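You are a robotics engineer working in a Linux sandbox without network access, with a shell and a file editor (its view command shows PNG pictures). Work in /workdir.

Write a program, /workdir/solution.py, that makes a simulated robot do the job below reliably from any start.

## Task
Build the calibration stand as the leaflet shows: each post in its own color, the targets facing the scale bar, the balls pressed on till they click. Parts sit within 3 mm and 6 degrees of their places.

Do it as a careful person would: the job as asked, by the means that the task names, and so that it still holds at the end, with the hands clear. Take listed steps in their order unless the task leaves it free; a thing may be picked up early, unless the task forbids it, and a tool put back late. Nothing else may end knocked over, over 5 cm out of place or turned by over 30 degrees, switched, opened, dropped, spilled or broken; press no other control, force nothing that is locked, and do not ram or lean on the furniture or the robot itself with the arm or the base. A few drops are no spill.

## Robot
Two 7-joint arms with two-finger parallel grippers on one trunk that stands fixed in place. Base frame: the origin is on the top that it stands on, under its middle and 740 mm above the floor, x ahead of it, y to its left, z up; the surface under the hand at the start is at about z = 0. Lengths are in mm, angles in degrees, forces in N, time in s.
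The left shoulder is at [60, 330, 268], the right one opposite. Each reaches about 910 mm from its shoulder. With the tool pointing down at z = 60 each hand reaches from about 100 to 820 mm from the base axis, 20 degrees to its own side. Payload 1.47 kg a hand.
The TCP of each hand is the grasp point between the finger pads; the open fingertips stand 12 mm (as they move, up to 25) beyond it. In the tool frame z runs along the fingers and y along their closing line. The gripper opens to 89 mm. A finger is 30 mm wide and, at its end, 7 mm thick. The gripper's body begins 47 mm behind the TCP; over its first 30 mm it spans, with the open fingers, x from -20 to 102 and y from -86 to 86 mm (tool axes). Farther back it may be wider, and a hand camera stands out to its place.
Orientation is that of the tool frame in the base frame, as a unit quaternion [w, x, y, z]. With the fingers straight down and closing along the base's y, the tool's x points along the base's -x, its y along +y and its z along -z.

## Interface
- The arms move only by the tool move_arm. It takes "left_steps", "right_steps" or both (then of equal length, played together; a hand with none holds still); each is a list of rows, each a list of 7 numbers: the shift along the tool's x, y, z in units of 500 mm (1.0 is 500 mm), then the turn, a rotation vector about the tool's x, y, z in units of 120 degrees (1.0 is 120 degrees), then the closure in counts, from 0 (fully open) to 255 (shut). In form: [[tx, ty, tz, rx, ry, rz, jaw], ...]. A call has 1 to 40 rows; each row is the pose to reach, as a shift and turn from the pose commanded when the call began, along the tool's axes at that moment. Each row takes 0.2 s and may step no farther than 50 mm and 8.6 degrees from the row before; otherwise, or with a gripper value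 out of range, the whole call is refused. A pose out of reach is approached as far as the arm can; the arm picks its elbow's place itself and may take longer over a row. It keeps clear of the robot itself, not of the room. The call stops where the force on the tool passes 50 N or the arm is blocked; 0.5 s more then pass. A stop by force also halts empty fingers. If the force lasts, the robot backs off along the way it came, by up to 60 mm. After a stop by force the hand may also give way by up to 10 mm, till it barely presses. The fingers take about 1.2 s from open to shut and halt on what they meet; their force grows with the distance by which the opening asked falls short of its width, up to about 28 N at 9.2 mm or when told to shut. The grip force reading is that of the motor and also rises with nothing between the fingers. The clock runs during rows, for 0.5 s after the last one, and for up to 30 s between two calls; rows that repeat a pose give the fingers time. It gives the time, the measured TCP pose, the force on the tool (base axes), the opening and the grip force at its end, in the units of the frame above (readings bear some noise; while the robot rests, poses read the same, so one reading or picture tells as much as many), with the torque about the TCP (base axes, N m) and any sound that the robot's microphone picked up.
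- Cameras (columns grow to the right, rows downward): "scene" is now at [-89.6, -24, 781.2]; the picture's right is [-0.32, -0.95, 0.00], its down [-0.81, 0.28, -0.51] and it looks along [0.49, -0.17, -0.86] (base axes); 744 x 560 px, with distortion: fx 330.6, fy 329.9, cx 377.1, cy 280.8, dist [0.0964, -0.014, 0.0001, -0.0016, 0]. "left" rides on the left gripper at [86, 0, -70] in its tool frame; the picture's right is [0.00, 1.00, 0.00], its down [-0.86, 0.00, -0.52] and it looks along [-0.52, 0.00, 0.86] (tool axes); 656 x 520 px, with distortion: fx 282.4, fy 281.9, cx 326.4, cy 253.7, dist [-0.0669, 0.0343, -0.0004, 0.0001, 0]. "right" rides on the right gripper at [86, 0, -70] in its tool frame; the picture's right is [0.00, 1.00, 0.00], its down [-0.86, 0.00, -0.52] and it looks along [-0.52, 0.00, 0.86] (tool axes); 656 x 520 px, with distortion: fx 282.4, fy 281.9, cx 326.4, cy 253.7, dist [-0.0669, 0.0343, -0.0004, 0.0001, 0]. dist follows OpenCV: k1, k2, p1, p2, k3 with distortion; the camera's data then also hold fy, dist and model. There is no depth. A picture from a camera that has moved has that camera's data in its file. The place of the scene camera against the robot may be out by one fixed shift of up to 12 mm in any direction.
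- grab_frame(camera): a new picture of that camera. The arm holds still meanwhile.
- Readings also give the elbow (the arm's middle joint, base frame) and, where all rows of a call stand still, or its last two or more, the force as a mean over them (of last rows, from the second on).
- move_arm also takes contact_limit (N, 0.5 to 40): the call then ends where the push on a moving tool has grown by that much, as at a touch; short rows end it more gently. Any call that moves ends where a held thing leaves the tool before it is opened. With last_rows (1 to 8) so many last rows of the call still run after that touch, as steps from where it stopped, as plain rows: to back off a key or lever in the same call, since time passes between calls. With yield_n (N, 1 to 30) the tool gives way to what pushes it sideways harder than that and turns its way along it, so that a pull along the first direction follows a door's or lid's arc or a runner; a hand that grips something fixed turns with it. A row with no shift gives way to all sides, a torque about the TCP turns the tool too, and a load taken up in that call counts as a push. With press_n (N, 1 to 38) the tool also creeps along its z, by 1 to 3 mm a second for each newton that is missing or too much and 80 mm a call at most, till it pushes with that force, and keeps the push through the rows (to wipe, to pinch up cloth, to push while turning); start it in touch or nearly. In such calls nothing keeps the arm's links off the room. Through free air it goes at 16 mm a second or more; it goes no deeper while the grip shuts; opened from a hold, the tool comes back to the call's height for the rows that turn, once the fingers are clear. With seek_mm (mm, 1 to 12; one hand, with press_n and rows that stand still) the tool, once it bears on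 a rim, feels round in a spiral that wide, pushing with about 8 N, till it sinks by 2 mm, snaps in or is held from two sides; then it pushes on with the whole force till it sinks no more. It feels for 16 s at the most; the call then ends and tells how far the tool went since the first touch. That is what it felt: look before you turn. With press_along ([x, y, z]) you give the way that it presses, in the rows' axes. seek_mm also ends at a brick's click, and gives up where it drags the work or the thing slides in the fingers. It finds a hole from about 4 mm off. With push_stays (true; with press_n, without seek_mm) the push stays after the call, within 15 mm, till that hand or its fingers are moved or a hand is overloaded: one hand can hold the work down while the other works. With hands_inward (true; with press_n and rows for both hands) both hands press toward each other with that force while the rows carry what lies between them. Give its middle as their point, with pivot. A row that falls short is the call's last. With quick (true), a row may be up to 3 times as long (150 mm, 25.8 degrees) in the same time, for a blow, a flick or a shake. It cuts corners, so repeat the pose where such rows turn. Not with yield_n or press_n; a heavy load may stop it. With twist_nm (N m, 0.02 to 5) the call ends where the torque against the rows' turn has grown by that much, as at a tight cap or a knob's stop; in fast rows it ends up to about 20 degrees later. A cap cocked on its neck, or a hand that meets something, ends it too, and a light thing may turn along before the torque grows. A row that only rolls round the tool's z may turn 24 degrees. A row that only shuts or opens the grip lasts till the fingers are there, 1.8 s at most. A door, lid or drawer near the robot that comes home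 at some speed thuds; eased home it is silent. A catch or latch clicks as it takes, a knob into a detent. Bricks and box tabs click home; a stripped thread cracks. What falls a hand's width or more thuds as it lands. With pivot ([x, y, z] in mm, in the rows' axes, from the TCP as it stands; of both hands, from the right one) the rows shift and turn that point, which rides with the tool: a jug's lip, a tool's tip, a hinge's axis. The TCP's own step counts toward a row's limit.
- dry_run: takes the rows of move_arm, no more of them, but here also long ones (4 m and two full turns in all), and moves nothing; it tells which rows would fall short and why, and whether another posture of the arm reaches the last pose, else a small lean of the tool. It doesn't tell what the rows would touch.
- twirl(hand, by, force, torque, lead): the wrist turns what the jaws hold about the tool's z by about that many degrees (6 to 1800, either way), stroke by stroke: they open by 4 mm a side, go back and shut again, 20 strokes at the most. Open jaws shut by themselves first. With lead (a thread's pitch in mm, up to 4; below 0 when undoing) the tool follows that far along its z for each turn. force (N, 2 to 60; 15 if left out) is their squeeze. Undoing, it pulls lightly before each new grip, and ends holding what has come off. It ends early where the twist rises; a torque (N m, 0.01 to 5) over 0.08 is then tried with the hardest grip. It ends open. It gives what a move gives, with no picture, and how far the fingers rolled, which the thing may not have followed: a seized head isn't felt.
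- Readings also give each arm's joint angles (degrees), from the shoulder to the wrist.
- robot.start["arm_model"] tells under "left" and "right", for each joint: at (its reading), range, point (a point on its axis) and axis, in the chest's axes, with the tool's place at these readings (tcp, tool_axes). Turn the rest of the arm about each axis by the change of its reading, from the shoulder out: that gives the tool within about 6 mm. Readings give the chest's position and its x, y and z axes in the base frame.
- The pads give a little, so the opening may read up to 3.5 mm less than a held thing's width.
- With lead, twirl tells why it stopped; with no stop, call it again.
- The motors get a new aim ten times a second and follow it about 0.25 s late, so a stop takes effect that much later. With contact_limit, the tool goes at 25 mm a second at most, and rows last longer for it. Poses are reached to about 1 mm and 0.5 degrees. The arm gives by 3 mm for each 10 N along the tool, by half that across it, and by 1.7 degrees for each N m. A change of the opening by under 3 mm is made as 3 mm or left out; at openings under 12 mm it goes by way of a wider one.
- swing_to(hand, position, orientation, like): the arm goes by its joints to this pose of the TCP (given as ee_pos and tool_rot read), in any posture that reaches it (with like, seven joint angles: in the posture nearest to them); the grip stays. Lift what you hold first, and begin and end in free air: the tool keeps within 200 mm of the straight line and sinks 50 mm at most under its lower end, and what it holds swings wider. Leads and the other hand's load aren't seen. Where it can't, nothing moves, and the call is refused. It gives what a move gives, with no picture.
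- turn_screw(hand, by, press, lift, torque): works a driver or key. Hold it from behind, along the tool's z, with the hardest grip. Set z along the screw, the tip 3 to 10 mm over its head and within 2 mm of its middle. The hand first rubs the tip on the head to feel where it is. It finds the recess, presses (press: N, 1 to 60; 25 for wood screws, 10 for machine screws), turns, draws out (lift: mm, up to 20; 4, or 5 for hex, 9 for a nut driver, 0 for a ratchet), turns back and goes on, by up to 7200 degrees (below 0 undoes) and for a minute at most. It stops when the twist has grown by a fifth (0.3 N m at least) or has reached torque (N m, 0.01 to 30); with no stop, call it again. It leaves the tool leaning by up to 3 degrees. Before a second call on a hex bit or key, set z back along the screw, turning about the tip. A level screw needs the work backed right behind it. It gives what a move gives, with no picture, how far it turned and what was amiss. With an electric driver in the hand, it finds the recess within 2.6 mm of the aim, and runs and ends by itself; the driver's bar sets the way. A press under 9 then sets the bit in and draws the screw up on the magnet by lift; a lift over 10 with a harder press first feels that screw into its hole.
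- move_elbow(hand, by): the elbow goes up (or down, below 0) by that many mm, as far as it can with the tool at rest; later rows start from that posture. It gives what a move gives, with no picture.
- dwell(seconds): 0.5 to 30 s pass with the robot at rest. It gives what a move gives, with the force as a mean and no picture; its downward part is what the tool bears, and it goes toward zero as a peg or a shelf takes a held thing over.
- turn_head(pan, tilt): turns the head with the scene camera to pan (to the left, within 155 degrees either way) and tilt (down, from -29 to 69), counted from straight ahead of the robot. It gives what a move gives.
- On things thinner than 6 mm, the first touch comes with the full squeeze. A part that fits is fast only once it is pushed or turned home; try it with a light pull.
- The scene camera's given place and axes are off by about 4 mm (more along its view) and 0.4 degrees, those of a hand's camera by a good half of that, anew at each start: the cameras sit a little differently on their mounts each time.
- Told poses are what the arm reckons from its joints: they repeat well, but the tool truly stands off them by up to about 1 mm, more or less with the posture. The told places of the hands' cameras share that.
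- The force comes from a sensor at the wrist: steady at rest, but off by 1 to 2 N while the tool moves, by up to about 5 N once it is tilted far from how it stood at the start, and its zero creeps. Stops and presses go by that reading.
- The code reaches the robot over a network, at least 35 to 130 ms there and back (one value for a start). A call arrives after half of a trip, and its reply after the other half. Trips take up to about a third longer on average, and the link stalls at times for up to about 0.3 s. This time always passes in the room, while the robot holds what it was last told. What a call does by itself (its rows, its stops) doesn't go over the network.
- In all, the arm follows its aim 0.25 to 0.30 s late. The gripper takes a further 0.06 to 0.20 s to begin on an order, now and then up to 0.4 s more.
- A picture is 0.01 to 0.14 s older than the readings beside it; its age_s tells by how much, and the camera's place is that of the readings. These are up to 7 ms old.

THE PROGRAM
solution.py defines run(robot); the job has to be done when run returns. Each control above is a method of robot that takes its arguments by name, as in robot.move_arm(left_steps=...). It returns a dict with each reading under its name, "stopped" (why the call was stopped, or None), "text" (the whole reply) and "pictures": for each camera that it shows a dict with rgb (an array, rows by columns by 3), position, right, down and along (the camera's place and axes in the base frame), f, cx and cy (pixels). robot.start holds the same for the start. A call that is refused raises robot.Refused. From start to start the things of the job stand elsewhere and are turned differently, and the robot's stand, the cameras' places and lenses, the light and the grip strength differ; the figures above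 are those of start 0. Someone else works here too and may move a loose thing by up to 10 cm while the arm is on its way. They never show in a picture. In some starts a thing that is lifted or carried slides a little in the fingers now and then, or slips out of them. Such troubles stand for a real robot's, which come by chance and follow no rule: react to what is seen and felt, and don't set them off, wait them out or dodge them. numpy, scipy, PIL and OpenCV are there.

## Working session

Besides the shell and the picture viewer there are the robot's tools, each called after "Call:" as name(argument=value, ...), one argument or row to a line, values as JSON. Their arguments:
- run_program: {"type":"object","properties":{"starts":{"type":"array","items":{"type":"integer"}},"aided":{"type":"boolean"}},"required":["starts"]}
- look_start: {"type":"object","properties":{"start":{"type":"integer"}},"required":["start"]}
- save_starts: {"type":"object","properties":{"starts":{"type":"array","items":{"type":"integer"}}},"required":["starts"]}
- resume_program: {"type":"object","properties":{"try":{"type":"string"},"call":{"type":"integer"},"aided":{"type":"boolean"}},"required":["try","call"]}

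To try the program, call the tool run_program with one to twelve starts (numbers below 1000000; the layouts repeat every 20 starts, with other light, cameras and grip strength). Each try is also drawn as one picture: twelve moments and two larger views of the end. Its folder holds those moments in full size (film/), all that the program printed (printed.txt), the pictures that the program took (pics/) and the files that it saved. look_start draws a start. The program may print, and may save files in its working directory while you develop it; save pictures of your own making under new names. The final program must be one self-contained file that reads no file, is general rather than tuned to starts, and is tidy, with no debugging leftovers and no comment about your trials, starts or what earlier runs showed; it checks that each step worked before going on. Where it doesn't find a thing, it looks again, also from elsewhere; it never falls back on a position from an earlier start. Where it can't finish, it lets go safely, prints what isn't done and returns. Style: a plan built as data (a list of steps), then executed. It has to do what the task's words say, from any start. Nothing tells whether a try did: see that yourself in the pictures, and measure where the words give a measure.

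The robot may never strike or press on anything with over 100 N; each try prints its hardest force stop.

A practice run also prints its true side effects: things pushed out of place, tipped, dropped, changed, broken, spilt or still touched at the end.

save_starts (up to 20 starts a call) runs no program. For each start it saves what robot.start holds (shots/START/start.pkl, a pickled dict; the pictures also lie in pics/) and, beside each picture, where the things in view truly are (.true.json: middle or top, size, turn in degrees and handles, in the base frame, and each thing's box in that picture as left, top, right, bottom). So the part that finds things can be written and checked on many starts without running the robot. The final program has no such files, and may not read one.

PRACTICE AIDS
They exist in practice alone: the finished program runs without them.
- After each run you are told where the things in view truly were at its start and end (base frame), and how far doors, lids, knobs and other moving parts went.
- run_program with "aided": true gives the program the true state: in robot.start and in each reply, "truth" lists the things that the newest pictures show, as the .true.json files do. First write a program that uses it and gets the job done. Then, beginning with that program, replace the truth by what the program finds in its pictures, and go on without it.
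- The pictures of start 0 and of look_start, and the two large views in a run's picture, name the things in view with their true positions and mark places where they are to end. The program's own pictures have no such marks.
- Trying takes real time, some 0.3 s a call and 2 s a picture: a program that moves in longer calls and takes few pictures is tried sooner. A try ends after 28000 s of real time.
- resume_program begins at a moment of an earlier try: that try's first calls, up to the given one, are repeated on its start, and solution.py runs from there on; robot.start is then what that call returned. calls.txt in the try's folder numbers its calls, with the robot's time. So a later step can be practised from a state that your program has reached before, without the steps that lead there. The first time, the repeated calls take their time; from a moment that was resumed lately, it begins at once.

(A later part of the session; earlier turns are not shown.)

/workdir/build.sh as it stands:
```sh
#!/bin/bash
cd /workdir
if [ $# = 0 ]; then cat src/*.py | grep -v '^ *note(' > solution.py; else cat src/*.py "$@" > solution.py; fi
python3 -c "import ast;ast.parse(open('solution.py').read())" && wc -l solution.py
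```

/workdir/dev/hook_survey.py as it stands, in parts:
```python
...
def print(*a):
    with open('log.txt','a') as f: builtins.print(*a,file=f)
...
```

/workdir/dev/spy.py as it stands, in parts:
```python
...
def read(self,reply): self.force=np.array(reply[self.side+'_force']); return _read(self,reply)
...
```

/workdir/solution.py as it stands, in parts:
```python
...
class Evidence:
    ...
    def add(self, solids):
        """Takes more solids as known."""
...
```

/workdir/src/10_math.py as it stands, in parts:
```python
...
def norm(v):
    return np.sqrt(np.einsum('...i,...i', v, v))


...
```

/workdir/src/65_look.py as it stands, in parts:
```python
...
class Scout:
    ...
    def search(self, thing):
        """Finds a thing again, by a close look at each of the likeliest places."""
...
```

```bash
cd /workdir && cat src/30_vision.py src/32_fit.py src/34_find.py; sed -n 150,169p src/20_parts.py
```

```text
# ---------------------------------------------------------------- pictures

# How far a camera may sit off its given place, and a single view off that; last, an outline's bloom in pixels.
CAMERA_SPREAD = (2.0, 2.0, 4.0, 0.3, 0.3, 0.3)
VIEW_SPREAD = (0.5, 0.5, 0.5, 0.06, 0.06, 0.06, 0.25)
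ARM_FOOT = [rod(0, 0, (0, 12), 67, 'white'), box((-92, -30), (-33, 33), (8, 70), 'white')]


def tone(rgb):
    """Brightness and two colour contrasts, scaled so that a distance of 1 is a plain difference."""
    rgb = np.asarray(rgb, np.float32)
    total = rgb.sum(-1) + 45
    return np.stack([np.log(total), 5 * (rgb[..., 0] - rgb[..., 2]) / total,
                     5 * (rgb[..., 0] - rgb[..., 1]) / total], -1)


def unlikeness(rgb, paint):
    """How far colours are from a paint, in whatever light it may lie."""
    colour, shade, light = PAINTS[paint]
    seen, due = tone(rgb), tone(np.clip(rgb.sum(-1) / sum(colour), shade, light)[..., None] * np.float32(colour))
    if paint in FADING:
        strength = (seen * due)[..., 1:].sum(-1) / (due * due)[..., 1:].sum(-1)
        due[..., 1:] *= np.clip(strength, FADING[paint], 1.2)[..., None]
    if paint in TINTED:
        due += np.clip((seen - due) @ TINT / (TINT @ TINT), 0, 1)[..., None] * TINT
    return norm((seen - due) * np.float32([1.4, 1, 1]))


def finger_solids(opening):
    tip, half = fingertip(opening), opening / 2
    return [box((-15.5, 15.5), sorted((side * half, side * (half + 8))), (tip - 40, tip), 'finger', False)
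            for side in (-1, 1)]


class View:
    """A hand camera's picture, balanced on the table's colour, with the robot's own parts marked."""

    def __init__(self, picture, arm):
        self.arm = arm
        self.told = arm.pose @ arm.mount
        self.focal = np.array([picture['f'], picture.get('fy', picture['f'])])
        self.centre = np.array([picture['cx'], picture['cy']])
        self.lens = np.array(picture.get('dist', np.zeros(5)), float)
        self.rgb = np.ascontiguousarray(picture['rgb'], np.uint8)
        self.tool, self.opening = arm.pose, arm.opening
        self.fingers = finger_solids(arm.opening)
        self.robot_range = self.trace_robot()
        self.gain = self.balance()

    @property
    def pose(self):
        return self.told.nudged(self.arm.camera_error)

    def trace_robot(self):
        """For each pixel, how far away the robot is in it; this hand's fingertips are left out."""
        tip, half, pose = fingertip(self.opening), self.opening / 2, self.pose
        hand = [box((-20, 28), (-50, 50), (-60, -43), 'white')]
        hand += [box((-17, 17), sorted((side * (half + 2), side * (half + 24))), (tip - 62, tip - 34), 'finger')
                 for side in (-1, 1)]
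        hand += [box((-10, 10), sorted((side * (half + 10), side * (half + 43))), (tip - 85, tip - 46), 'finger')
                 for side in (-1, 1)]
        solids = [s.moved(self.tool) for s in hand] + HEAD_POLE
        for arm in (self.arm, self.arm.other):
            centres, radii = arm.body()
            count = (arm.chain.links <= 4).sum() if arm is self.arm else len(radii)
            solids += [sphere(c, r + 6, 'white') for c, r in zip(centres[:count], radii) if c[2] > r]
            foot = Pose(arm.chain.shoulder * [1, 1, 0])
            solids += [s.moved(foot) for s in ARM_FOOT]
        ranges = np.full(self.rgb.shape[:2], np.inf, np.float32)
        for solid in sorted(solids, key=lambda s: -s.distance(pose.p)):
            points = solid.outline(pose.p, max(2.0, solid.half.max() / 12))[0]
            points = points[unit(pose.local(points))[:, 2] > 0.3]
            if len(points) > 2:
                hull = cv2.convexHull(np.round(self.pixels(points, pose)).astype(np.int32))
                cv2.fillConvexPoly(ranges, hull, float(solid.distance(pose.p)))
        return ranges.astype(np.float16)

    def balance(self):
        """The factors on red, green and blue that give the table its usual colour."""
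        uv = np.mgrid[4:self.rgb.shape[1]:8, 4:self.rgb.shape[0]:8].reshape(2, -1).T
        colours = self.rgb[uv[:, 1], uv[:, 0]].astype(np.float32)
        wooden = (self.rays(uv)[:, 2] < -0.2) & np.isinf(self.robot_range[uv[:, 1], uv[:, 0]])
        wooden &= colours[:, 0] > 1.25 * colours[:, 2]
        if wooden.sum() <= 100:
            return np.ones(3, np.float32)
        colours = colours[wooden]
        colours = colours[colours.sum(1) > 0.6 * np.percentile(colours.sum(1), 80)]
        return np.float32(PAINTS['wood'][0]) / np.maximum(np.median(colours, 0), 1)

    def pixels(self, points, pose=None):
        q = (pose or self.pose).local(points)
        depth = np.maximum(q[..., 2], 0.25 * norm(q))
        x, y = q[..., 0] / depth, q[..., 1] / depth
        k1, k2, p1, p2, k3 = self.lens
        r2 = x * x + y * y
        near = np.minimum(r2, 2.5)
        gain = 1 + near * (k1 + near * (k2 + near * k3))
        return self.centre + self.focal * np.stack([x * gain + 2 * p1 * x * y + p2 * (r2 + 2 * x * x),
                                                    y * gain + 2 * p2 * x * y + p1 * (r2 + 2 * y * y)], -1)

    def rays(self, uv):
        matrix = np.array([[self.focal[0], 0, self.centre[0]], [0, self.focal[1], self.centre[1]], [0, 0, 1]])
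        flat_uv = cv2.undistortPoints(np.asarray(uv, float).reshape(-1, 1, 2), matrix, self.lens).reshape(-1, 2)
        return unit(np.c_[flat_uv, np.ones(len(flat_uv))] @ self.pose.R.T)

    def shows(self, points, border=4):
        """Whether points are in the picture and not behind the robot."""
        height, width = self.robot_range.shape
        u, v = np.moveaxis(np.round(self.pixels(points)).astype(int), -1, 0)
        inside = (u >= border) & (u < width - border) & (v >= border) & (v < height - border)
        return inside & (norm(points - self.pose.p) < self.robot_range[v * inside, u * inside])

    def sees(self, point):
        """Whether a point lies well within the picture and clear of the fingers too."""
        way = self.tool.local(point) - self.tool.local(self.pose.p)
        return self.shows(point, 15) and all(
            s.depth(self.tool.local(self.pose.p), unit(way)[None])[0] > norm(way) for s in self.fingers)

    def sample(self, uv):
        u, v = np.moveaxis(uv.astype(np.float32), -1, 0)
        return self.gain * cv2.remap(self.rgb, u, v, cv2.INTER_LINEAR, borderMode=cv2.BORDER_REPLICATE)


# ---------------------------------------------------------------- fitting shapes to pictures

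# How far from an outline its edge is sought, in mm, round after round.
REACHES = (6, 4, 2.5, 1.5, 1)


def paints_of(solids):
    return np.array([PAINTS[s.paint][0] for s in solids] + [PAINTS['wood'][0]], np.float32)


def find_edges(view, own, others, reach):
    """Samples the outlines of the own solids and seeks the true edge within reach (mm) of each sample.

    Gives the samples, their outward normals in the picture, the offsets in pixels and how plain each edge is.
    """
    eye = view.pose.p
    scale = view.focal[0] / norm(own[0].pose.p - eye)
    solids = own + others + [s.moved(view.tool) for s in view.fingers]
    traced = [s.outline(eye, 2.5 / scale) if s.crisp else (np.zeros((0, 3)),) * 2 for s in own]
    owner = np.repeat(np.arange(len(own)), [len(t[0]) for t in traced])
    points, ways = (np.vstack(column) for column in zip(*traced))
    uv = view.pixels(points)
    tangent = unit(view.pixels(points + 0.1 * ways) - uv)
    keep = view.shows(points)
    points, uv, tangent, owner = points[keep], uv[keep], tangent[keep], owner[keep]
    if not len(points):
        return None
    normal = tangent[:, ::-1] * [1, -1]
    probes = uv + np.array([-1.6, -0.3, 0.3, 1.6])[:, None, None] * normal
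    hits = cast(solids, eye, view.rays(probes))[0].reshape(4, -1)
    side = (hits[1] == owner) * 1.0 - (hits[2] == owner)
    paints = paints_of(solids)
    contrast = paints[hits[2]] - paints[hits[1]]
    keep = (side != 0) & (hits[0] == hits[1]) & (hits[2] == hits[3]) & (norm(contrast) > 25)
    keep &= cast(solids, eye, unit(points - eye))[1] > norm(points - eye) - 4
    keep &= ~np.array([s.paint == 'finger' for s in solids] + [False])[hits].any(0)
    if not keep.any():
        return None
    points, uv, tangent = points[keep], uv[keep], tangent[keep]
    normal, contrast = (a[keep] * side[keep, None] for a in (normal, contrast))
    span = np.clip(reach * scale, 1.5, 40)
    steps = np.arange(-span - 1.5, span + 1.51, 0.5)
    line = uv[:, None] + steps[:, None] * normal[:, None]
    profile = sum(view.sample(line + a * tangent[:, None]) for a in (-0.8, 0, 0.8)) / 3
    change, steps = profile[:, 4:] - profile[:, :-4], steps[2:-2]
    rise = np.maximum((change * unit(contrast)[:, None]).sum(-1), 0.6 * norm(change))
    rise = rise / np.clip(norm(contrast), 50, 80)[:, None]
    peaks = (rise[:, 1:-1] >= rise[:, :-2]) & (rise[:, 1:-1] >= rise[:, 2:])
    best = 1 + (np.minimum(rise[:, 1:-1], 0.6) * peaks / (1 + (steps[1:-1] / span) ** 2)).argmax(1)
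    before, top, after = (rise[np.arange(len(best)), best + k] for k in (-1, 0, 1))
    offset = steps[best] + 0.25 * np.clip((before - after) / np.minimum(before - 2 * top + after, -1e-6), -1, 1)
    plain = np.clip((top - 0.08) / 0.3, 0, 1) * peaks[np.arange(len(best)), best - 1]
    return points, normal, offset, plain


@dataclass
class Match:
    """A fitted pose, the number of outline samples in sight, and the share of them that lie on an edge."""
    pose: Pose
    seen: int = 0
    share: float = 0.0

    @property
    def support(self):
        """How many more samples lie on an edge than off."""
        return self.seen * (2 * self.share - 1)


def better(*matches):
    return max(matches, key=lambda match: match.support)


def fit(thing, views, others, spread, reaches=REACHES, pose=None, frame=None, calibrate=False):
    """Moves a thing's outlines onto the edges in some views.

    spread tells how far it may be off, as shifts and turns in the frame (by default upright, at its middle).
    With calibrate the error of the camera, which is the same in all these views, is worked out as well.
    """
    pose = pose or thing.pose
    frame = frame or Pose(pose(thing.core))
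    inside, arm = frame.inverse() @ pose, views[0].arm
    spreads = np.r_[spread, CAMERA_SPREAD if calibrate else np.full(6, 1e-4), np.tile(VIEW_SPREAD, len(views))]
    if len(views) == 1:
        spreads[12:18] = 1e-4
    state, match = np.r_[np.zeros(6), arm.camera_error * calibrate, np.zeros(7 * len(views))], Match(pose)
    for reach in reaches:
        moved, blocks = frame.nudged(state), []
        for i, view in enumerate(views):
            found = find_edges(view, thing.solids(moved @ inside), others, reach)
            if found is None:
                continue
            points, normal, offset, plain = found
            uv, own = view.pixels(points), slice(12 + 7 * i, 19 + 7 * i)
            slope = np.stack([((view.pixels(points + 0.05 * axis) - uv) * normal).sum(1) / 0.05 for axis in EYE], 1)
            effect = np.zeros((len(points), len(state)))
            for columns, about, sign in ((slice(0, 6), moved, 1), (slice(6, 12), view.pose, -1)):
                along = sign * slope @ about.R
                effect[:, columns] = np.c_[along, np.radians(np.cross(about.local(points), along))]
            effect[:, own] = np.c_[effect[:, 6:12], np.ones(len(points))]
            blocks.append((effect, offset - effect[:, own] @ state[own], plain,
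                           np.full(len(points), min(1, 150 / len(points))), reach * norm(slope)))
        if not blocks:
            return Match(pose)
        effect, offset, plain, thinning, span = (np.concatenate(column) for column in zip(*blocks))
        step = np.zeros(len(state))
        for width in (1.0, 0.6, 0.4, 0.3, 0.25):
            weight = plain * thinning / (1 + ((offset - effect @ step) / np.maximum(width * span, 0.5)) ** 2) ** 2
            weighted = effect.T * weight / 0.7 ** 2
            step = np.linalg.solve(weighted @ effect + np.diag(spreads ** -2.0),
                                   weighted @ offset - state / spreads ** 2)
        state += step
        if calibrate:
            arm.camera_error = state[6:12].copy()
        on_edge = (np.abs(offset - effect @ step) < 1.2) & (plain > 0.15)
        match = Match(frame.nudged(state) @ inside, len(offset), on_edge.mean())
    return match


# ---------------------------------------------------------------- finding things anywhere

PAINT_NAMES = list(PAINTS)
BACKDROP = len(PAINT_NAMES)
OUTLOOKS = directions(90)


class Evidence:
    """Where a view shows a paint that the known things don't account for. It works at half the resolution."""

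    def __init__(self, view, solids, table):
        self.view, self.pose = view, view.pose
        height, width = self.size = tuple(n // 2 for n in view.rgb.shape[:2])
        self.rgb = cv2.resize(view.rgb[:2 * height, :2 * width], (width, height), interpolation=cv2.INTER_AREA)
        self.rays = view.rays(np.mgrid[:height, :width][::-1].reshape(2, -1).T * 2 + 0.5).astype(np.float32)
        self.depth = cast([], self.pose.p, self.rays)[1].reshape(self.size).astype(np.float32)
        self.blind = table.distance(self.pose.p + self.rays * self.depth.reshape(-1, 1)).reshape(self.size) > 1
        self.oddness = np.minimum(self.unlike('wood'), 0.6)
        self.maps = np.zeros((BACKDROP + 1, *self.size), np.int8)
        self.add(solids + [s.moved(view.tool) for s in view.fingers])

    def unlike(self, paint, area=...):
        return unlikeness(self.view.gain * self.rgb[area], paint).astype(np.float32)

    def add(self, solids):
        """Takes more solids as known."""
        index, depth = (a.reshape(self.size) for a in cast(solids, self.pose.p, self.rays))
        front = (index >= 0) & (depth < self.depth)
        self.depth[front] = depth[front]
        self.blind &= ~front
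        for paint in {solids[i].paint for i in np.unique(index[front])}:
            area = front & np.isin(index, [i for i, s in enumerate(solids) if s.paint == paint])
            area = cv2.dilate(area.astype(np.uint8), np.ones((3, 3))) > 0
            self.oddness[area] = np.minimum(self.oddness[area], self.unlike(paint, area))
            self.blind |= area & (paint in ('print', 'finger'))
        robot = np.isfinite(self.view.robot_range[:2 * self.size[0]:2, :2 * self.size[1]:2])
        self.reach = np.where(self.blind | robot, 0, self.depth + 5)
        self.maps[BACKDROP], self.ready = 100 * np.clip((0.35 - self.oddness) / 0.2, -1, 1), {BACKDROP}

    def pixel_votes(self, paints, rows, columns):
        """How much some pixels speak for some paints, from -1 to 1; the maps keep it in hundredths."""
        for paint in set(np.flatnonzero(np.bincount(paints.ravel()))) - self.ready:
            self.maps[paint] = 100 * np.clip((self.oddness - self.unlike(PAINT_NAMES[paint])) / 0.35, -1, 1)
            self.ready.add(paint)
        return self.maps[paints, rows, columns] * np.float32(0.01)

    def votes(self, points, paints):
        """For each point, its pixel's vote for a paint, and whether it is in sight."""
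        u, v = np.moveaxis(np.floor(self.view.pixels(points, self.pose) / 2 + 0.25).astype(int), -1, 0)
        seen = (u >= 0) & (u < self.size[1]) & (v >= 0) & (v < self.size[0])
        u, v = u * seen, v * seen
        seen &= norm(points - self.pose.p) < self.reach[v, u]
        return self.pixel_votes(paints, v, u) * seen, seen

    def gain(self, solids):
        """The votes of all pixels that some solids would cover: their balance, and their total either way."""
        way = solids[0].pose.p - self.pose.p
        radius = max(norm(s.pose.p - solids[0].pose.p) + norm(s.half) for s in solids)
        near = np.flatnonzero(self.rays @ way > np.sqrt(max(way @ way - radius ** 2, 0)))
        index, depth = cast(solids, self.pose.p, self.rays[near])
        seen = (index >= 0) & (depth < self.reach.ravel()[near])
        paints = np.array([PAINT_NAMES.index(s.paint) for s in solids])[index[seen]]
        votes = self.pixel_votes(paints, *np.divmod(near[seen], self.size[1]))
        if solids[0].paint in MIRRORING:
            steep = distance_to(solids, self.pose.p + self.rays[near[seen]] * depth[seen, None] + Z) < 0.5
            votes = np.where(steep, np.maximum(votes, 0), votes)
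        return np.array([votes.sum(), np.abs(votes).sum()])


def find_table(views):
    """The table top, less its rim: the box within the largest patch that looks like wood in most views."""
    xs, ys = np.arange(-400, 1300, 10.0), np.arange(-1300, 1300, 10.0)
    grid = np.stack(np.meshgrid(xs, ys, [0.0], indexing='ij'), -1)[:, :, 0]
    votes = sum(view.shows(grid) * np.where(unlikeness(view.sample(view.pixels(grid)), 'wood') < 0.3, 1, -0.7)
                for view in views)
    _, labels = cv2.connectedComponents(cv2.morphologyEx((votes > 0).astype(np.uint8), cv2.MORPH_OPEN, np.ones((3, 3))))
    patch = labels == 1 + np.bincount(labels.ravel(), minlength=2)[1:].argmax()
    limits = [axis[counts >= 0.4 * counts.max()][[0, -1]] for axis, counts in ((xs, patch.sum(1)), (ys, patch.sum(0)))]
    return box(*np.add(limits, (15, -15)), (-40, 0), 'wood')


def make_probes(shape, count=64):
    """For each outlook on a shape: points spread over its paints and just beside it, and the paint due at each."""
    random, lift = np.random.default_rng(0), Pose((0, 0, 1e4))
    solids, margin = [s.moved(lift) for s in shape], 5 + shape[0].half.max() / 15
    cloud = np.vstack([s.pose(random.uniform(-1, 1, (300 + 1500 * (s is solids[0]), 3)) * (s.half + margin))
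                       for s in solids])
    gaps = distance_to(solids, cloud)
    cloud, gaps = cloud[gaps < margin], gaps[gaps < margin]
    codes = np.array([PAINT_NAMES.index(s.paint) for s in solids] + [BACKDROP])
    points, paints = [], []
    for outlook in OUTLOOKS:
        eye = solids[0].pose.p + 900 * outlook
        rays = unit(cloud - eye)
        index, depth = cast(solids, eye, rays)
        due = codes[index]
        spots = np.where(index[:, None] < 0, cloud, eye + rays * depth[:, None])
        chance = np.where(index < 0, 0, np.bincount(due)[due] ** -0.5)
        beside = (index < 0) * (gaps / margin) ** 2
        chance = 0.72 * chance / chance.sum() + 0.28 * beside / beside.sum()
        order = np.argsort(due, kind='stable')
        chosen = order[np.searchsorted(np.cumsum(chance[order]), (np.arange(count) + 0.5) / count)]
        points.append(lift.local(spots[chosen]))
        paints.append(due[chosen])
    return np.array(points), np.array(paints)


def likeness(thing, R, middles, evidence):
    """How well the views bear out each of many poses of a thing, given by axes and middle; 1 is the best."""
    if thing.probes is None:
        thing.probes = make_probes(thing.shape)
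    points, paints = thing.probes
    total, seen = 0.0, 0.0
    for item in evidence:
        outlook = (np.einsum('nij,ni->nj', R, item.pose.p - middles) @ OUTLOOKS.T).argmax(1)
        spots = (points[outlook] - thing.core) @ R.transpose(0, 2, 1) + middles[:, None]
        votes, shown = item.votes(spots, paints[outlook])
        total, seen = total + votes.mean(1), seen + shown.mean(1)
    return total / (seen + 0.1 + 0.05 * len(evidence))


def rough_poses(thing, evidence, window, random, count, lean):
    """The likeliest poses of a thing in a window of the table, by random search on the paints alone.

    lean tells how freely the thing may tilt; with 0 it stays level.
    """
    size, loose = thing.shape[0].half.max(), thing.kind in RESTS
    gap = 8 if loose else 15
    heights = np.arange(3.0, 62, gap) if loose else [thing.core[2]]
    grid = np.stack(np.meshgrid(np.arange(*window[0], gap), np.arange(*window[1], gap), heights), -1).reshape(-1, 3)
    codes = np.array([[PAINT_NAMES.index(paint)] for paint in sorted({s.paint for s in thing.shape if s.crisp})])
    total, seen = sum(np.array([votes.max(0), shown]) for votes, shown in (e.votes(grid, codes) for e in evidence))
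    chance = np.maximum(total.astype(float) / (seen + 0.5) - 0.1, 1e-4) ** 3
    tilts = np.array([onto(up, Z) for up, _ in RESTS.get(thing.kind, [(Z, 0)])])
    middles = grid[random.choice(len(grid), 3000, p=chance / chance.sum())]
    R = spin(Z, random.uniform(0, 360, 3000)) @ tilts[random.integers(len(tilts), size=3000)]
    scores = likeness(thing, R, middles, evidence)

    def leaders(count):
        chosen = []
        for i in np.argsort(-scores):
            near = norm(middles[chosen] - middles[i]) < 0.5 * size + 10
            if len(chosen) == count:
                break
            if not (near & (np.abs(R[chosen] - R[i]).max((1, 2)) < 0.5)).any() and near.sum() < count / 4:
                chosen.append(i)
        return R[chosen], middles[chosen], scores[chosen]

    for kept, scale in zip((60, 60, 40, 40, 30, 20, 20, 15, 12, 12), np.geomspace(1, 0.12, 10)):
        R, middles, scores = leaders(kept)
        broods = (len(scores), 1000 // len(scores))
        width = scale * random.uniform(0.1, 1, (*broods, 1))
        shifts = random.normal(size=(*broods, 3)) * width * (6 + 0.25 * size) * [1, 1, 0.4 * loose]
        turns = random.normal(size=(*broods, 3)) * width * (30 + 600 / size) * [lean, lean, 1]
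        shifts[:, 0] = turns[:, 0] = 0
        R, middles = turned(turns.reshape(-1, 3)).reshape(*broods, 3, 3) @ R[:, None], middles[:, None] + shifts
        if loose:
            lowest = (R[..., 2, :] @ (thing.beads[:, :3] - thing.core).T - thing.beads[:, 3]).min(-1)
            middles[..., 2] = np.maximum(middles[..., 2], -lowest - 1)
        scores = likeness(thing, R.reshape(-1, 3, 3), middles.reshape(-1, 3), evidence).reshape(broods)
        best = np.arange(len(scores)), scores.argmax(1)
        R, middles, scores = R[best], middles[best], scores[best]
    return [Pose(at - axes @ thing.core, axes) for axes, at, score in zip(*leaders(count))
            if score > 0.5 * scores.max() > 0.05]


def best_views(views, points, count=6):
    """The nearest of the views that show a point, or else one of several."""
    points = np.atleast_2d(points)
    showing = [v for v in views if v.sees(points[0])] or [v for v in views if any(map(v.sees, points))]
    return sorted(showing, key=lambda v: norm(v.pose.p - points[0]))[:count]
                centres = solid.pose(np.array(list(itertools.product(*axes))))
                beads.append(np.c_[centres, np.full(len(centres), radius)])
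        return np.vstack(beads)

    def spheres(self, pose=None):
        """The centres and radii of its beads where it is, or in some other pose."""
        return (pose or self.pose)(self.beads[:, :3]), self.beads[:, 3]

    def lowest(self, pose=None):
        centres, radii = self.spheres(pose)
        return (centres[:, 2] - radii).min()

    def lookalikes(self, pose):
        changes = LOOKALIKES.get(self.kind, [Pose(), flat(0, 0, 0, 180)])
        return [pose @ Pose(self.core) @ change @ Pose(-self.core) for change in changes]

    def lose(self, why=''):
        """Takes it that the thing has to be found again; gives the trouble to raise."""
        self.lost, self.seated = True, None
        return Trouble(why)
```

```bash
cd /workdir && cat runs/02[014]_*/log.txt | grep -o ' swing .* off[0-9]*' | grep -o 'off[0-9]*' | sort | uniq -c | sort -k1 -n -r | head -20; grep -H ' swing .* off[1-9]' runs/02[014]_*/log.txt | cut -c1-200 | head -20; grep -H ' swing .* off[1-9]' runs/026_*/log.txt | cut -c1-200 | head
```

```text
   1556 off1
    915 off0
    822 off2
    526 off3
    203 off4
    107 off5
     82 off6
     63 off7
     49 off8
     37 off9
     25 off10
     19 off11
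     16 off13
     13 off12
     11 off14
     10 off16
     10 off15
      5 off18
      2 off46
      2 off22
runs/020_start80/log.txt: [3] t9 swing r  [99.9, -700.0, 399.9] F [0.0, 0.2, 0.0] op 88.7 off3  
runs/020_start80/log.txt: [5] t12 swing l  [330.0, 430.2, 399.8] F [0.1, -0.1, -0.1] op 88.7 off1  
runs/020_start80/log.txt: [8] t15 swing l  [329.5, 127.9, 399.8] F [0.2, -0.1, -0.2] op 88.7 off1  
runs/020_start80/log.txt: [11] t20 swing l  [430.0, 150.4, 419.6] F [0.0, 0.1, -0.2] op 88.7 off3  
runs/020_start80/log.txt: [14] t23 swing l  [430.1, 480.2, 419.8] F [0.1, 0.0, -0.1] op 88.7 off1  
runs/020_start80/log.txt: [17] t27 swing l  [99.2, 700.3, 399.6] F [0.3, -0.1, -0.2] op 88.7 off2  
runs/020_start80/log.txt: [22] t34 swing r  [329.6, -130.1, 400.3] F [0.0, 0.1, 0.0] op 88.7 off1  
runs/020_start80/log.txt: [25] t40 swing r  [429.8, -149.6, 420.3] F [-0.1, -0.2, 0.1] op 88.7 off1  
runs/020_start80/log.txt: [28] t43 swing r  [429.5, -480.3, 419.8] F [-0.1, 0.3, 0.2] op 88.7 off1  
runs/020_start80/log.txt: [31] t68 swing r  [404.9, -150.3, 203.2] F [-0.1, -0.2, 0.2] op 88.7 off6  
runs/020_start80/log.txt: [34] t72 swing r  [324.8, -118.9, 140.3] F [0.0, -0.1, 0.1] op 88.7 off4  
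runs/020_start80/log.txt: [37] t78 swing r  [325.3, -182.8, 139.6] F [-0.2, -0.1, 0.2] op 88.7 off2  
runs/020_start80/log.txt: [40] t85 swing r  [269.2, -150.5, 171.2] F [0.0, 0.0, 0.2] op 88.7 off1  
runs/020_start80/log.txt: [43] t89 swing r  [241.4, -424.5, 295.2] F [0.3, 0.0, 0.5] op 88.7 off3  
runs/020_start80/log.txt: [44] t92 swing r  [101.0, -699.2, 400.1] F [0.0, -0.1, 0.0] op 88.7 off3  
runs/020_start80/log.txt: [46] t96 swing l  [430.4, 402.8, 232.9] F [0.0, -0.2, -0.1] op 88.7 off1  
runs/020_start80/log.txt: [50] t102 swing l  [325.0, -180.4, 139.7] F [-0.1, 0.1, 0.0] op 88.7 off1  
runs/020_start80/log.txt: [53] t107 swing l  [325.1, -119.9, 139.8] F [0.0, 0.1, 0.0] op 88.7 off1  
runs/020_start80/log.txt: [56] t114 swing l  [271.3, -150.9, 171.9] F [0.1, 0.2, 0.1] op 88.7 off5  
runs/020_start80/log.txt: [59] t148 swing l  [312.9, 289.4, 466.8] F [0.0, -0.1, -0.3] op 88.7 off1  
runs/026_start111/log.txt: [5] t527 swing r  [259.7, -424.4, 498.6] F [-0.6, 0.6, -0.3] op 88.8 off1  
runs/026_start111/log.txt: [6] t529 swing r  [100.2, -700.2, 400.1] F [-0.9, 0.6, 0.0] op 88.8 off2  
runs/026_start111/log.txt: [11] t537 swing l  [330.2, 130.8, 399.8] F [0.7, -1.2, -0.1] op 88.8 off1  
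runs/026_start111/log.txt: [14] t543 swing l  [429.4, 150.0, 419.8] F [0.2, -1.1, -0.4] op 88.8 off3  
runs/026_start111/log.txt: [17] t547 swing l  [430.4, 479.2, 420.4] F [0.4, -0.9, 0.1] op 88.8 off1  
runs/026_start111/log.txt: [20] t551 swing l  [101.1, 700.1, 400.1] F [0.7, -1.0, 0.1] op 88.8 off2  
runs/026_start111/log.txt: [22] t556 swing r  [330.6, -430.2, 399.8] F [-0.7, 0.3, -0.2] op 88.8 off3  
runs/026_start111/log.txt: [25] t559 swing r  [330.2, -130.9, 400.5] F [-0.5, 0.3, -0.5] op 88.8 off1  
runs/026_start111/log.txt: [34] t599 swing r  [274.9, 79.6, 203.8] F [-0.4, 0.1, -0.2] op 88.8 off2  
runs/026_start111/log.txt: [37] t604 swing r  [291.7, -28.0, 140.0] F [-0.4, 0.5, -0.6] op 88.8 off1  
```

```bash
cd /workdir && python3 - <<'E'
import glob,re,numpy as np
F=[]
for d in sorted(glob.glob('runs/01[6-9]_*')+glob.glob('runs/02[014]_*')):
    try: L=open(d+'/log.txt').read().split('\n')
    except: continue
    for l in L:
        if ' swing ' in l and ' F [' in l:
            f=np.array(eval(re.search(r'F (\[.*?\])',l).group(1))); F.append((np.linalg.norm(f),d,l[:150]))
F.sort(reverse=True)
print(len(F)); [print(round(a,1),b,c) for a,b,c in F[:8]]
E
grep -n ' swing \|TROUBLE' runs/026_start111/log.txt | sed -n 12,45p | cut -c1-170
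```

```text
8057
12.5 runs/024_start111  [1457] t2828 swing l  [506.1, 399.5, 131.5] F [0.5, -2.0, 12.3] op 31.6 off4  
12.5 runs/024_start111  [1453] t2824 swing l  [506.2, 399.6, 131.6] F [0.5, -1.9, 12.3] op 31.6 off4  
12.4 runs/024_start111  [1455] t2826 swing l  [506.2, 399.5, 131.5] F [0.4, -2.0, 12.2] op 31.6 off4  
12.4 runs/024_start111  [1456] t2827 swing l  [506.1, 399.5, 131.5] F [0.3, -2.0, 12.2] op 31.6 off4  
12.3 runs/024_start111  [1454] t2825 swing l  [506.2, 399.5, 131.5] F [0.4, -2.0, 12.1] op 31.6 off4  
10.9 runs/024_start111  [1086] t2082 swing r  [402.7, -153.3, 125.4] F [-8.9, 5.0, 3.7] op 30.8 off1  
8.3 runs/018_start70  [63] t161 swing r  [311.1, -380.7, 245.9] F [-4.8, 6.6, 1.6] op 88.8 off0  
7.9 runs/024_start111  [305] t551 swing r  [366.0, -119.4, 126.7] F [-6.2, 4.9, -0.5] op 30.8 off3  
46: [34] t599 swing r  [274.9, 79.6, 203.8] F [-0.4, 0.1, -0.2] op 88.8 off2  
48: [37] t604 swing r  [291.7, -28.0, 140.0] F [-0.4, 0.5, -0.6] op 88.8 off1  
50: [40] t612 swing r  [248.1, -16.9, 139.6] F [-0.5, 0.4, -0.1] op 88.8 off1  
52: [43] t616 swing r  [227.3, 27.7, 172.3] F [-0.9, 0.3, 0.0] op 88.8 off3  
55: [46] t620 swing r  [389.6, -462.4, 418.4] F [-0.5, 0.2, 0.0] op 88.8 off1  
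56: [47] t622 swing r  [99.4, -699.9, 399.5] F [-0.5, 0.4, -0.2] op 88.8 off2  
57: [49] t626 swing l  [352.0, 595.2, 372.4] F [0.5, -1.0, 0.3] op 88.8 off7  
58: [50] t628 swing l  [207.3, 39.6, 203.5] F [0.8, -0.9, 0.7] op 88.8 off1  
60: [53] t634 swing l  [273.8, -31.2, 140.1] F [0.5, -1.2, 0.4] op 88.8 off7  
62: [56] t638 swing l  [307.7, -4.8, 141.2] F [5.3, -8.9, -2.4] op 88.8 off2  
63: [57] t639 swing l  [307.8, -4.4, 141.3] F [5.0, -9.4, -1.8] op 88.8 off2  
64: [58] t640 swing l  [307.9, -4.3, 141.3] F [4.9, -8.9, -1.8] op 88.8 off2  
65: [59] t641 swing l  [307.9, -4.3, 141.4] F [5.0, -9.1, -1.4] op 88.8 off2  
66: [60] t642 swing l  [307.8, -4.1, 141.5] F [4.7, -9.1, -1.3] op 88.8 off2  
67:TROUBLE the left arm has no clear way 
71: [64] t658 swing l  [329.8, 430.3, 400.4] F [0.6, -0.7, 0.4] op 88.8 off3  
73: [67] t661 swing l  [329.6, 129.6, 400.1] F [0.6, -0.6, 0.2] op 88.8 off1  
75: [70] t666 swing l  [429.9, 150.4, 420.3] F [0.9, -0.9, 0.2] op 88.8 off2  
77: [73] t670 swing l  [430.5, 479.3, 420.0] F [0.4, -0.7, 0.5] op 88.8 off1  
79: [76] t674 swing l  [99.8, 699.3, 399.6] F [0.5, -0.5, 0.3] op 88.8 off2  
80: [78] t678 swing r  [329.9, -430.1, 399.7] F [-0.1, 0.0, -0.2] op 88.8 off3  
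82: [81] t682 swing r  [330.3, -130.4, 400.3] F [-0.4, 0.3, -0.2] op 88.8 off1  
84: [84] t688 swing r  [430.2, -149.8, 420.0] F [-0.3, 0.3, 0.1] op 88.8 off3  
86: [87] t692 swing r  [430.7, -479.0, 419.9] F [-0.2, 0.0, 0.1] op 88.8 off1  
116: [90] t720 swing r  [309.3, -34.3, 204.4] F [0.1, 0.2, -0.2] op 88.8 off2  
118: [93] t724 swing r  [296.7, 51.1, 140.2] F [0.4, 0.2, -0.5] op 88.8 off4  
120: [96] t730 swing r  [241.5, 19.2, 140.2] F [0.0, 0.1, 0.1] op 88.8 off2  
122: [99] t734 swing r  [241.0, 83.8, 172.2] F [0.0, -0.3, -0.5] op 88.8 off4  
125: [102] t739 swing r  [332.3, -260.2, 424.0] F [0.3, 0.5, -0.5] op 88.8 off1  
126: [103] t742 swing r  [99.4, -699.9, 400.0] F [-0.2, 0.0, -0.2] op 88.8 off2  
127: [105] t746 swing l  [349.7, 474.4, 332.3] F [0.4, -0.9, 0.5] op 88.8 off0  
128: [106] t748 swing l  [308.1, -32.4, 204.3] F [0.3, -0.8, 0.7] op 88.8 off1  
130: [109] t752 swing l  [267.3, 9.9, 174.0] F [-1.6, 0.3, -2.8] op 88.8 off8 STOP: stopped : the force on the tool passed its limit at 54 N (the readings are from after 
131:TROUBLE the left arm was stopped on its way 
```

```bash
cd /workdir && grep -n -B6 -A8 '\[63\] t161' runs/018_start70/log.txt | cut -c1-170; echo; grep -n -B6 -A6 '\[305\] t551' runs/024_start111/log.txt | cut -c1-170; sed -n 60,66p runs/018_start70/calls.txt | cut -c1-260
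```

```text
84-  candidate target [259.4 215.4   8.4] z[ 0. -0.  1.] yaw0.3 seen 321 share 0.89 1808 0.87 1.2 
85-found target [259.4 215.4   8.4] z[ 0. -0.  1.] yaw0.3 seen 321 share 0.89 
86-  candidate target [259.1 295.7   8.4] z[ 0.   -0.01  1.  ] yaw0.2 seen 249 share 0.94 589 0.57 1.2 
87-found target [259.1 295.7   8.4] z[ 0.   -0.01  1.  ] yaw0.2 seen 249 share 0.94 
88- [60] t156 swing l  [359.8, 429.4, 432.1] F [0.0, 0.6, 0.1] op 88.8 off2  
89- [61] t158 swing l  [99.3, 699.6, 400.2] F [0.0, -0.1, 0.2] op 88.8 off2  
90: [63] t161 swing r  [311.1, -380.7, 245.9] F [-4.8, 6.6, 1.6] op 88.8 off0  
91- [64] t165 swing r  [112.3, -177.5, 112.4] F [0.4, -1.1, -0.5] op 88.8 off2  
92- [66] picture right 
93- [67] t168 swing r  [151.1, -199.9, 112.6] F [0.5, -0.5, 0.3] op 88.8 off1  
94- [69] picture right 
95-find 2 scale bar [66, 69] [ 112.79 -221.54    5.99] 59.49999999999999 
96-  candidate scale bar [ 113.2 -221.9   -0.3] z[ 0. -0.  1.] yaw-158.4 seen 714 share 0.85 3111 0.98 1.0 
97-found scale bar [ 113.2 -221.9   -0.3] z[ 0. -0.  1.] yaw-158.4 seen 714 share 0.85 
98-find 3 ball [66, 59, 37] [ 243.   -185.95   28.53] 40 

411-sight ball #301 [310.3 -85.1 147. ] z[-0.  0.  1.] yaw-0.0 seen 88 share 0.94   moved [ 0.3  0.3 -0.2] [-0.1 -0.1  0. ]
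412- [302] t545 move_ r {'press_n': 26} [314.8, -80.2, 152.0] F [-1.2, 0.7, 22.4] op 36.5   
413-press [ 5.63  4.95 -6.52] [-1.2  0.7 22.4] False 
414- [303] t548 move_ r {'press_n': 36} [312.9, -82.6, 119.0] F [-6.9, -6.7, 36.7] op 30.8   
415-TROUBLE the ball has turned in the fingers 
416- [304] t550 move_ r {'contact_limit': 10} [310.8, -84.5, 131.4] F [2.5, 2.5, -0.2] op 30.8   
417: [305] t551 swing r  [366.0, -119.4, 126.7] F [-6.2, 4.9, -0.5] op 30.8 off3  
418- [306] t552 swing r  [422.6, -173.1, 122.8] F [-0.6, 0.2, -0.5] op 32.1 off5  
419- [307] t554 swing r  [468.1, -239.4, 116.6] F [-0.7, 0.5, -0.4] op 32.1 off7  
420- [308] t555 swing r  [499.6, -319.6, 108.1] F [-0.4, 0.6, -0.1] op 32.1 off8  
421- [310] t559 move_ r {'contact_limit': 5} [500.2, -319.4, 86.1] F [-0.7, 0.0, 0.8] op 32.1  STOP:  row 8 : the force on the tool changed by as much as was asked  
422- [311] t560 move_ r  [499.1, -319.1, 86.2] F [-0.6, 0.3, -0.3] op 54.0   
423- [312] t562 move_ r  [499.3, -319.4, 151.3] F [-0.7, 0.5, -0.2] op 54.0   
60 155.5 s swing_to
61 157.5 s swing_to
62 158.5 s dwell
63 161.1 s swing_to
64 164.7 s swing_to
65 165.7 s dwell
66 165.7 s grab_frame
```

```bash
cd /workdir && cp -r src /tmp/src_026 && ./build.sh && awk 'length>120{print FILENAME": "FNR": "length}' solution.py; grep -n 'note(\|open(\|pickle\|truth' solution.py; python3 -m pyflakes solution.py 2>&1 | head; python3 - <<'E'
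import ast,re,collections
s=open('/workdir/solution.py').read(); t=ast.parse(s)
names=collections.Counter(re.findall(r'[A-Za-z_][A-Za-z_0-9]*',s))
defs=set()
for n in ast.walk(t):
    if isinstance(n,(ast.FunctionDef,ast.ClassDef)): defs.add(n.name)
    if isinstance(n,ast.Name) and isinstance(n.ctx,ast.Store): defs.add(n.id)
    if isinstance(n,ast.Attribute) and isinstance(n.ctx,ast.Store): defs.add(n.attr)
    if isinstance(n,ast.arg): defs.add(n.arg)
print('once only:',sorted(d for d in defs if names[d]==1))
# locals stored but never loaded
for f in ast.walk(t):
    if isinstance(f,ast.FunctionDef):
        st={n.id for n in ast.walk(f) if isinstance(n,ast.Name) and isinstance(n.ctx,ast.Store)}|{a.arg for a in f.args.args}
        ld={n.id for n in ast.walk(f) if isinstance(n,ast.Name) and isinstance(n.ctx,ast.Load)}
        u=st-ld-{'_','self'}
        if u: print(f.name,u)
E
```

```text
2163 solution.py
python3.13: No module named pyflakes
once only: ['__call__', '__matmul__', 'run']
```

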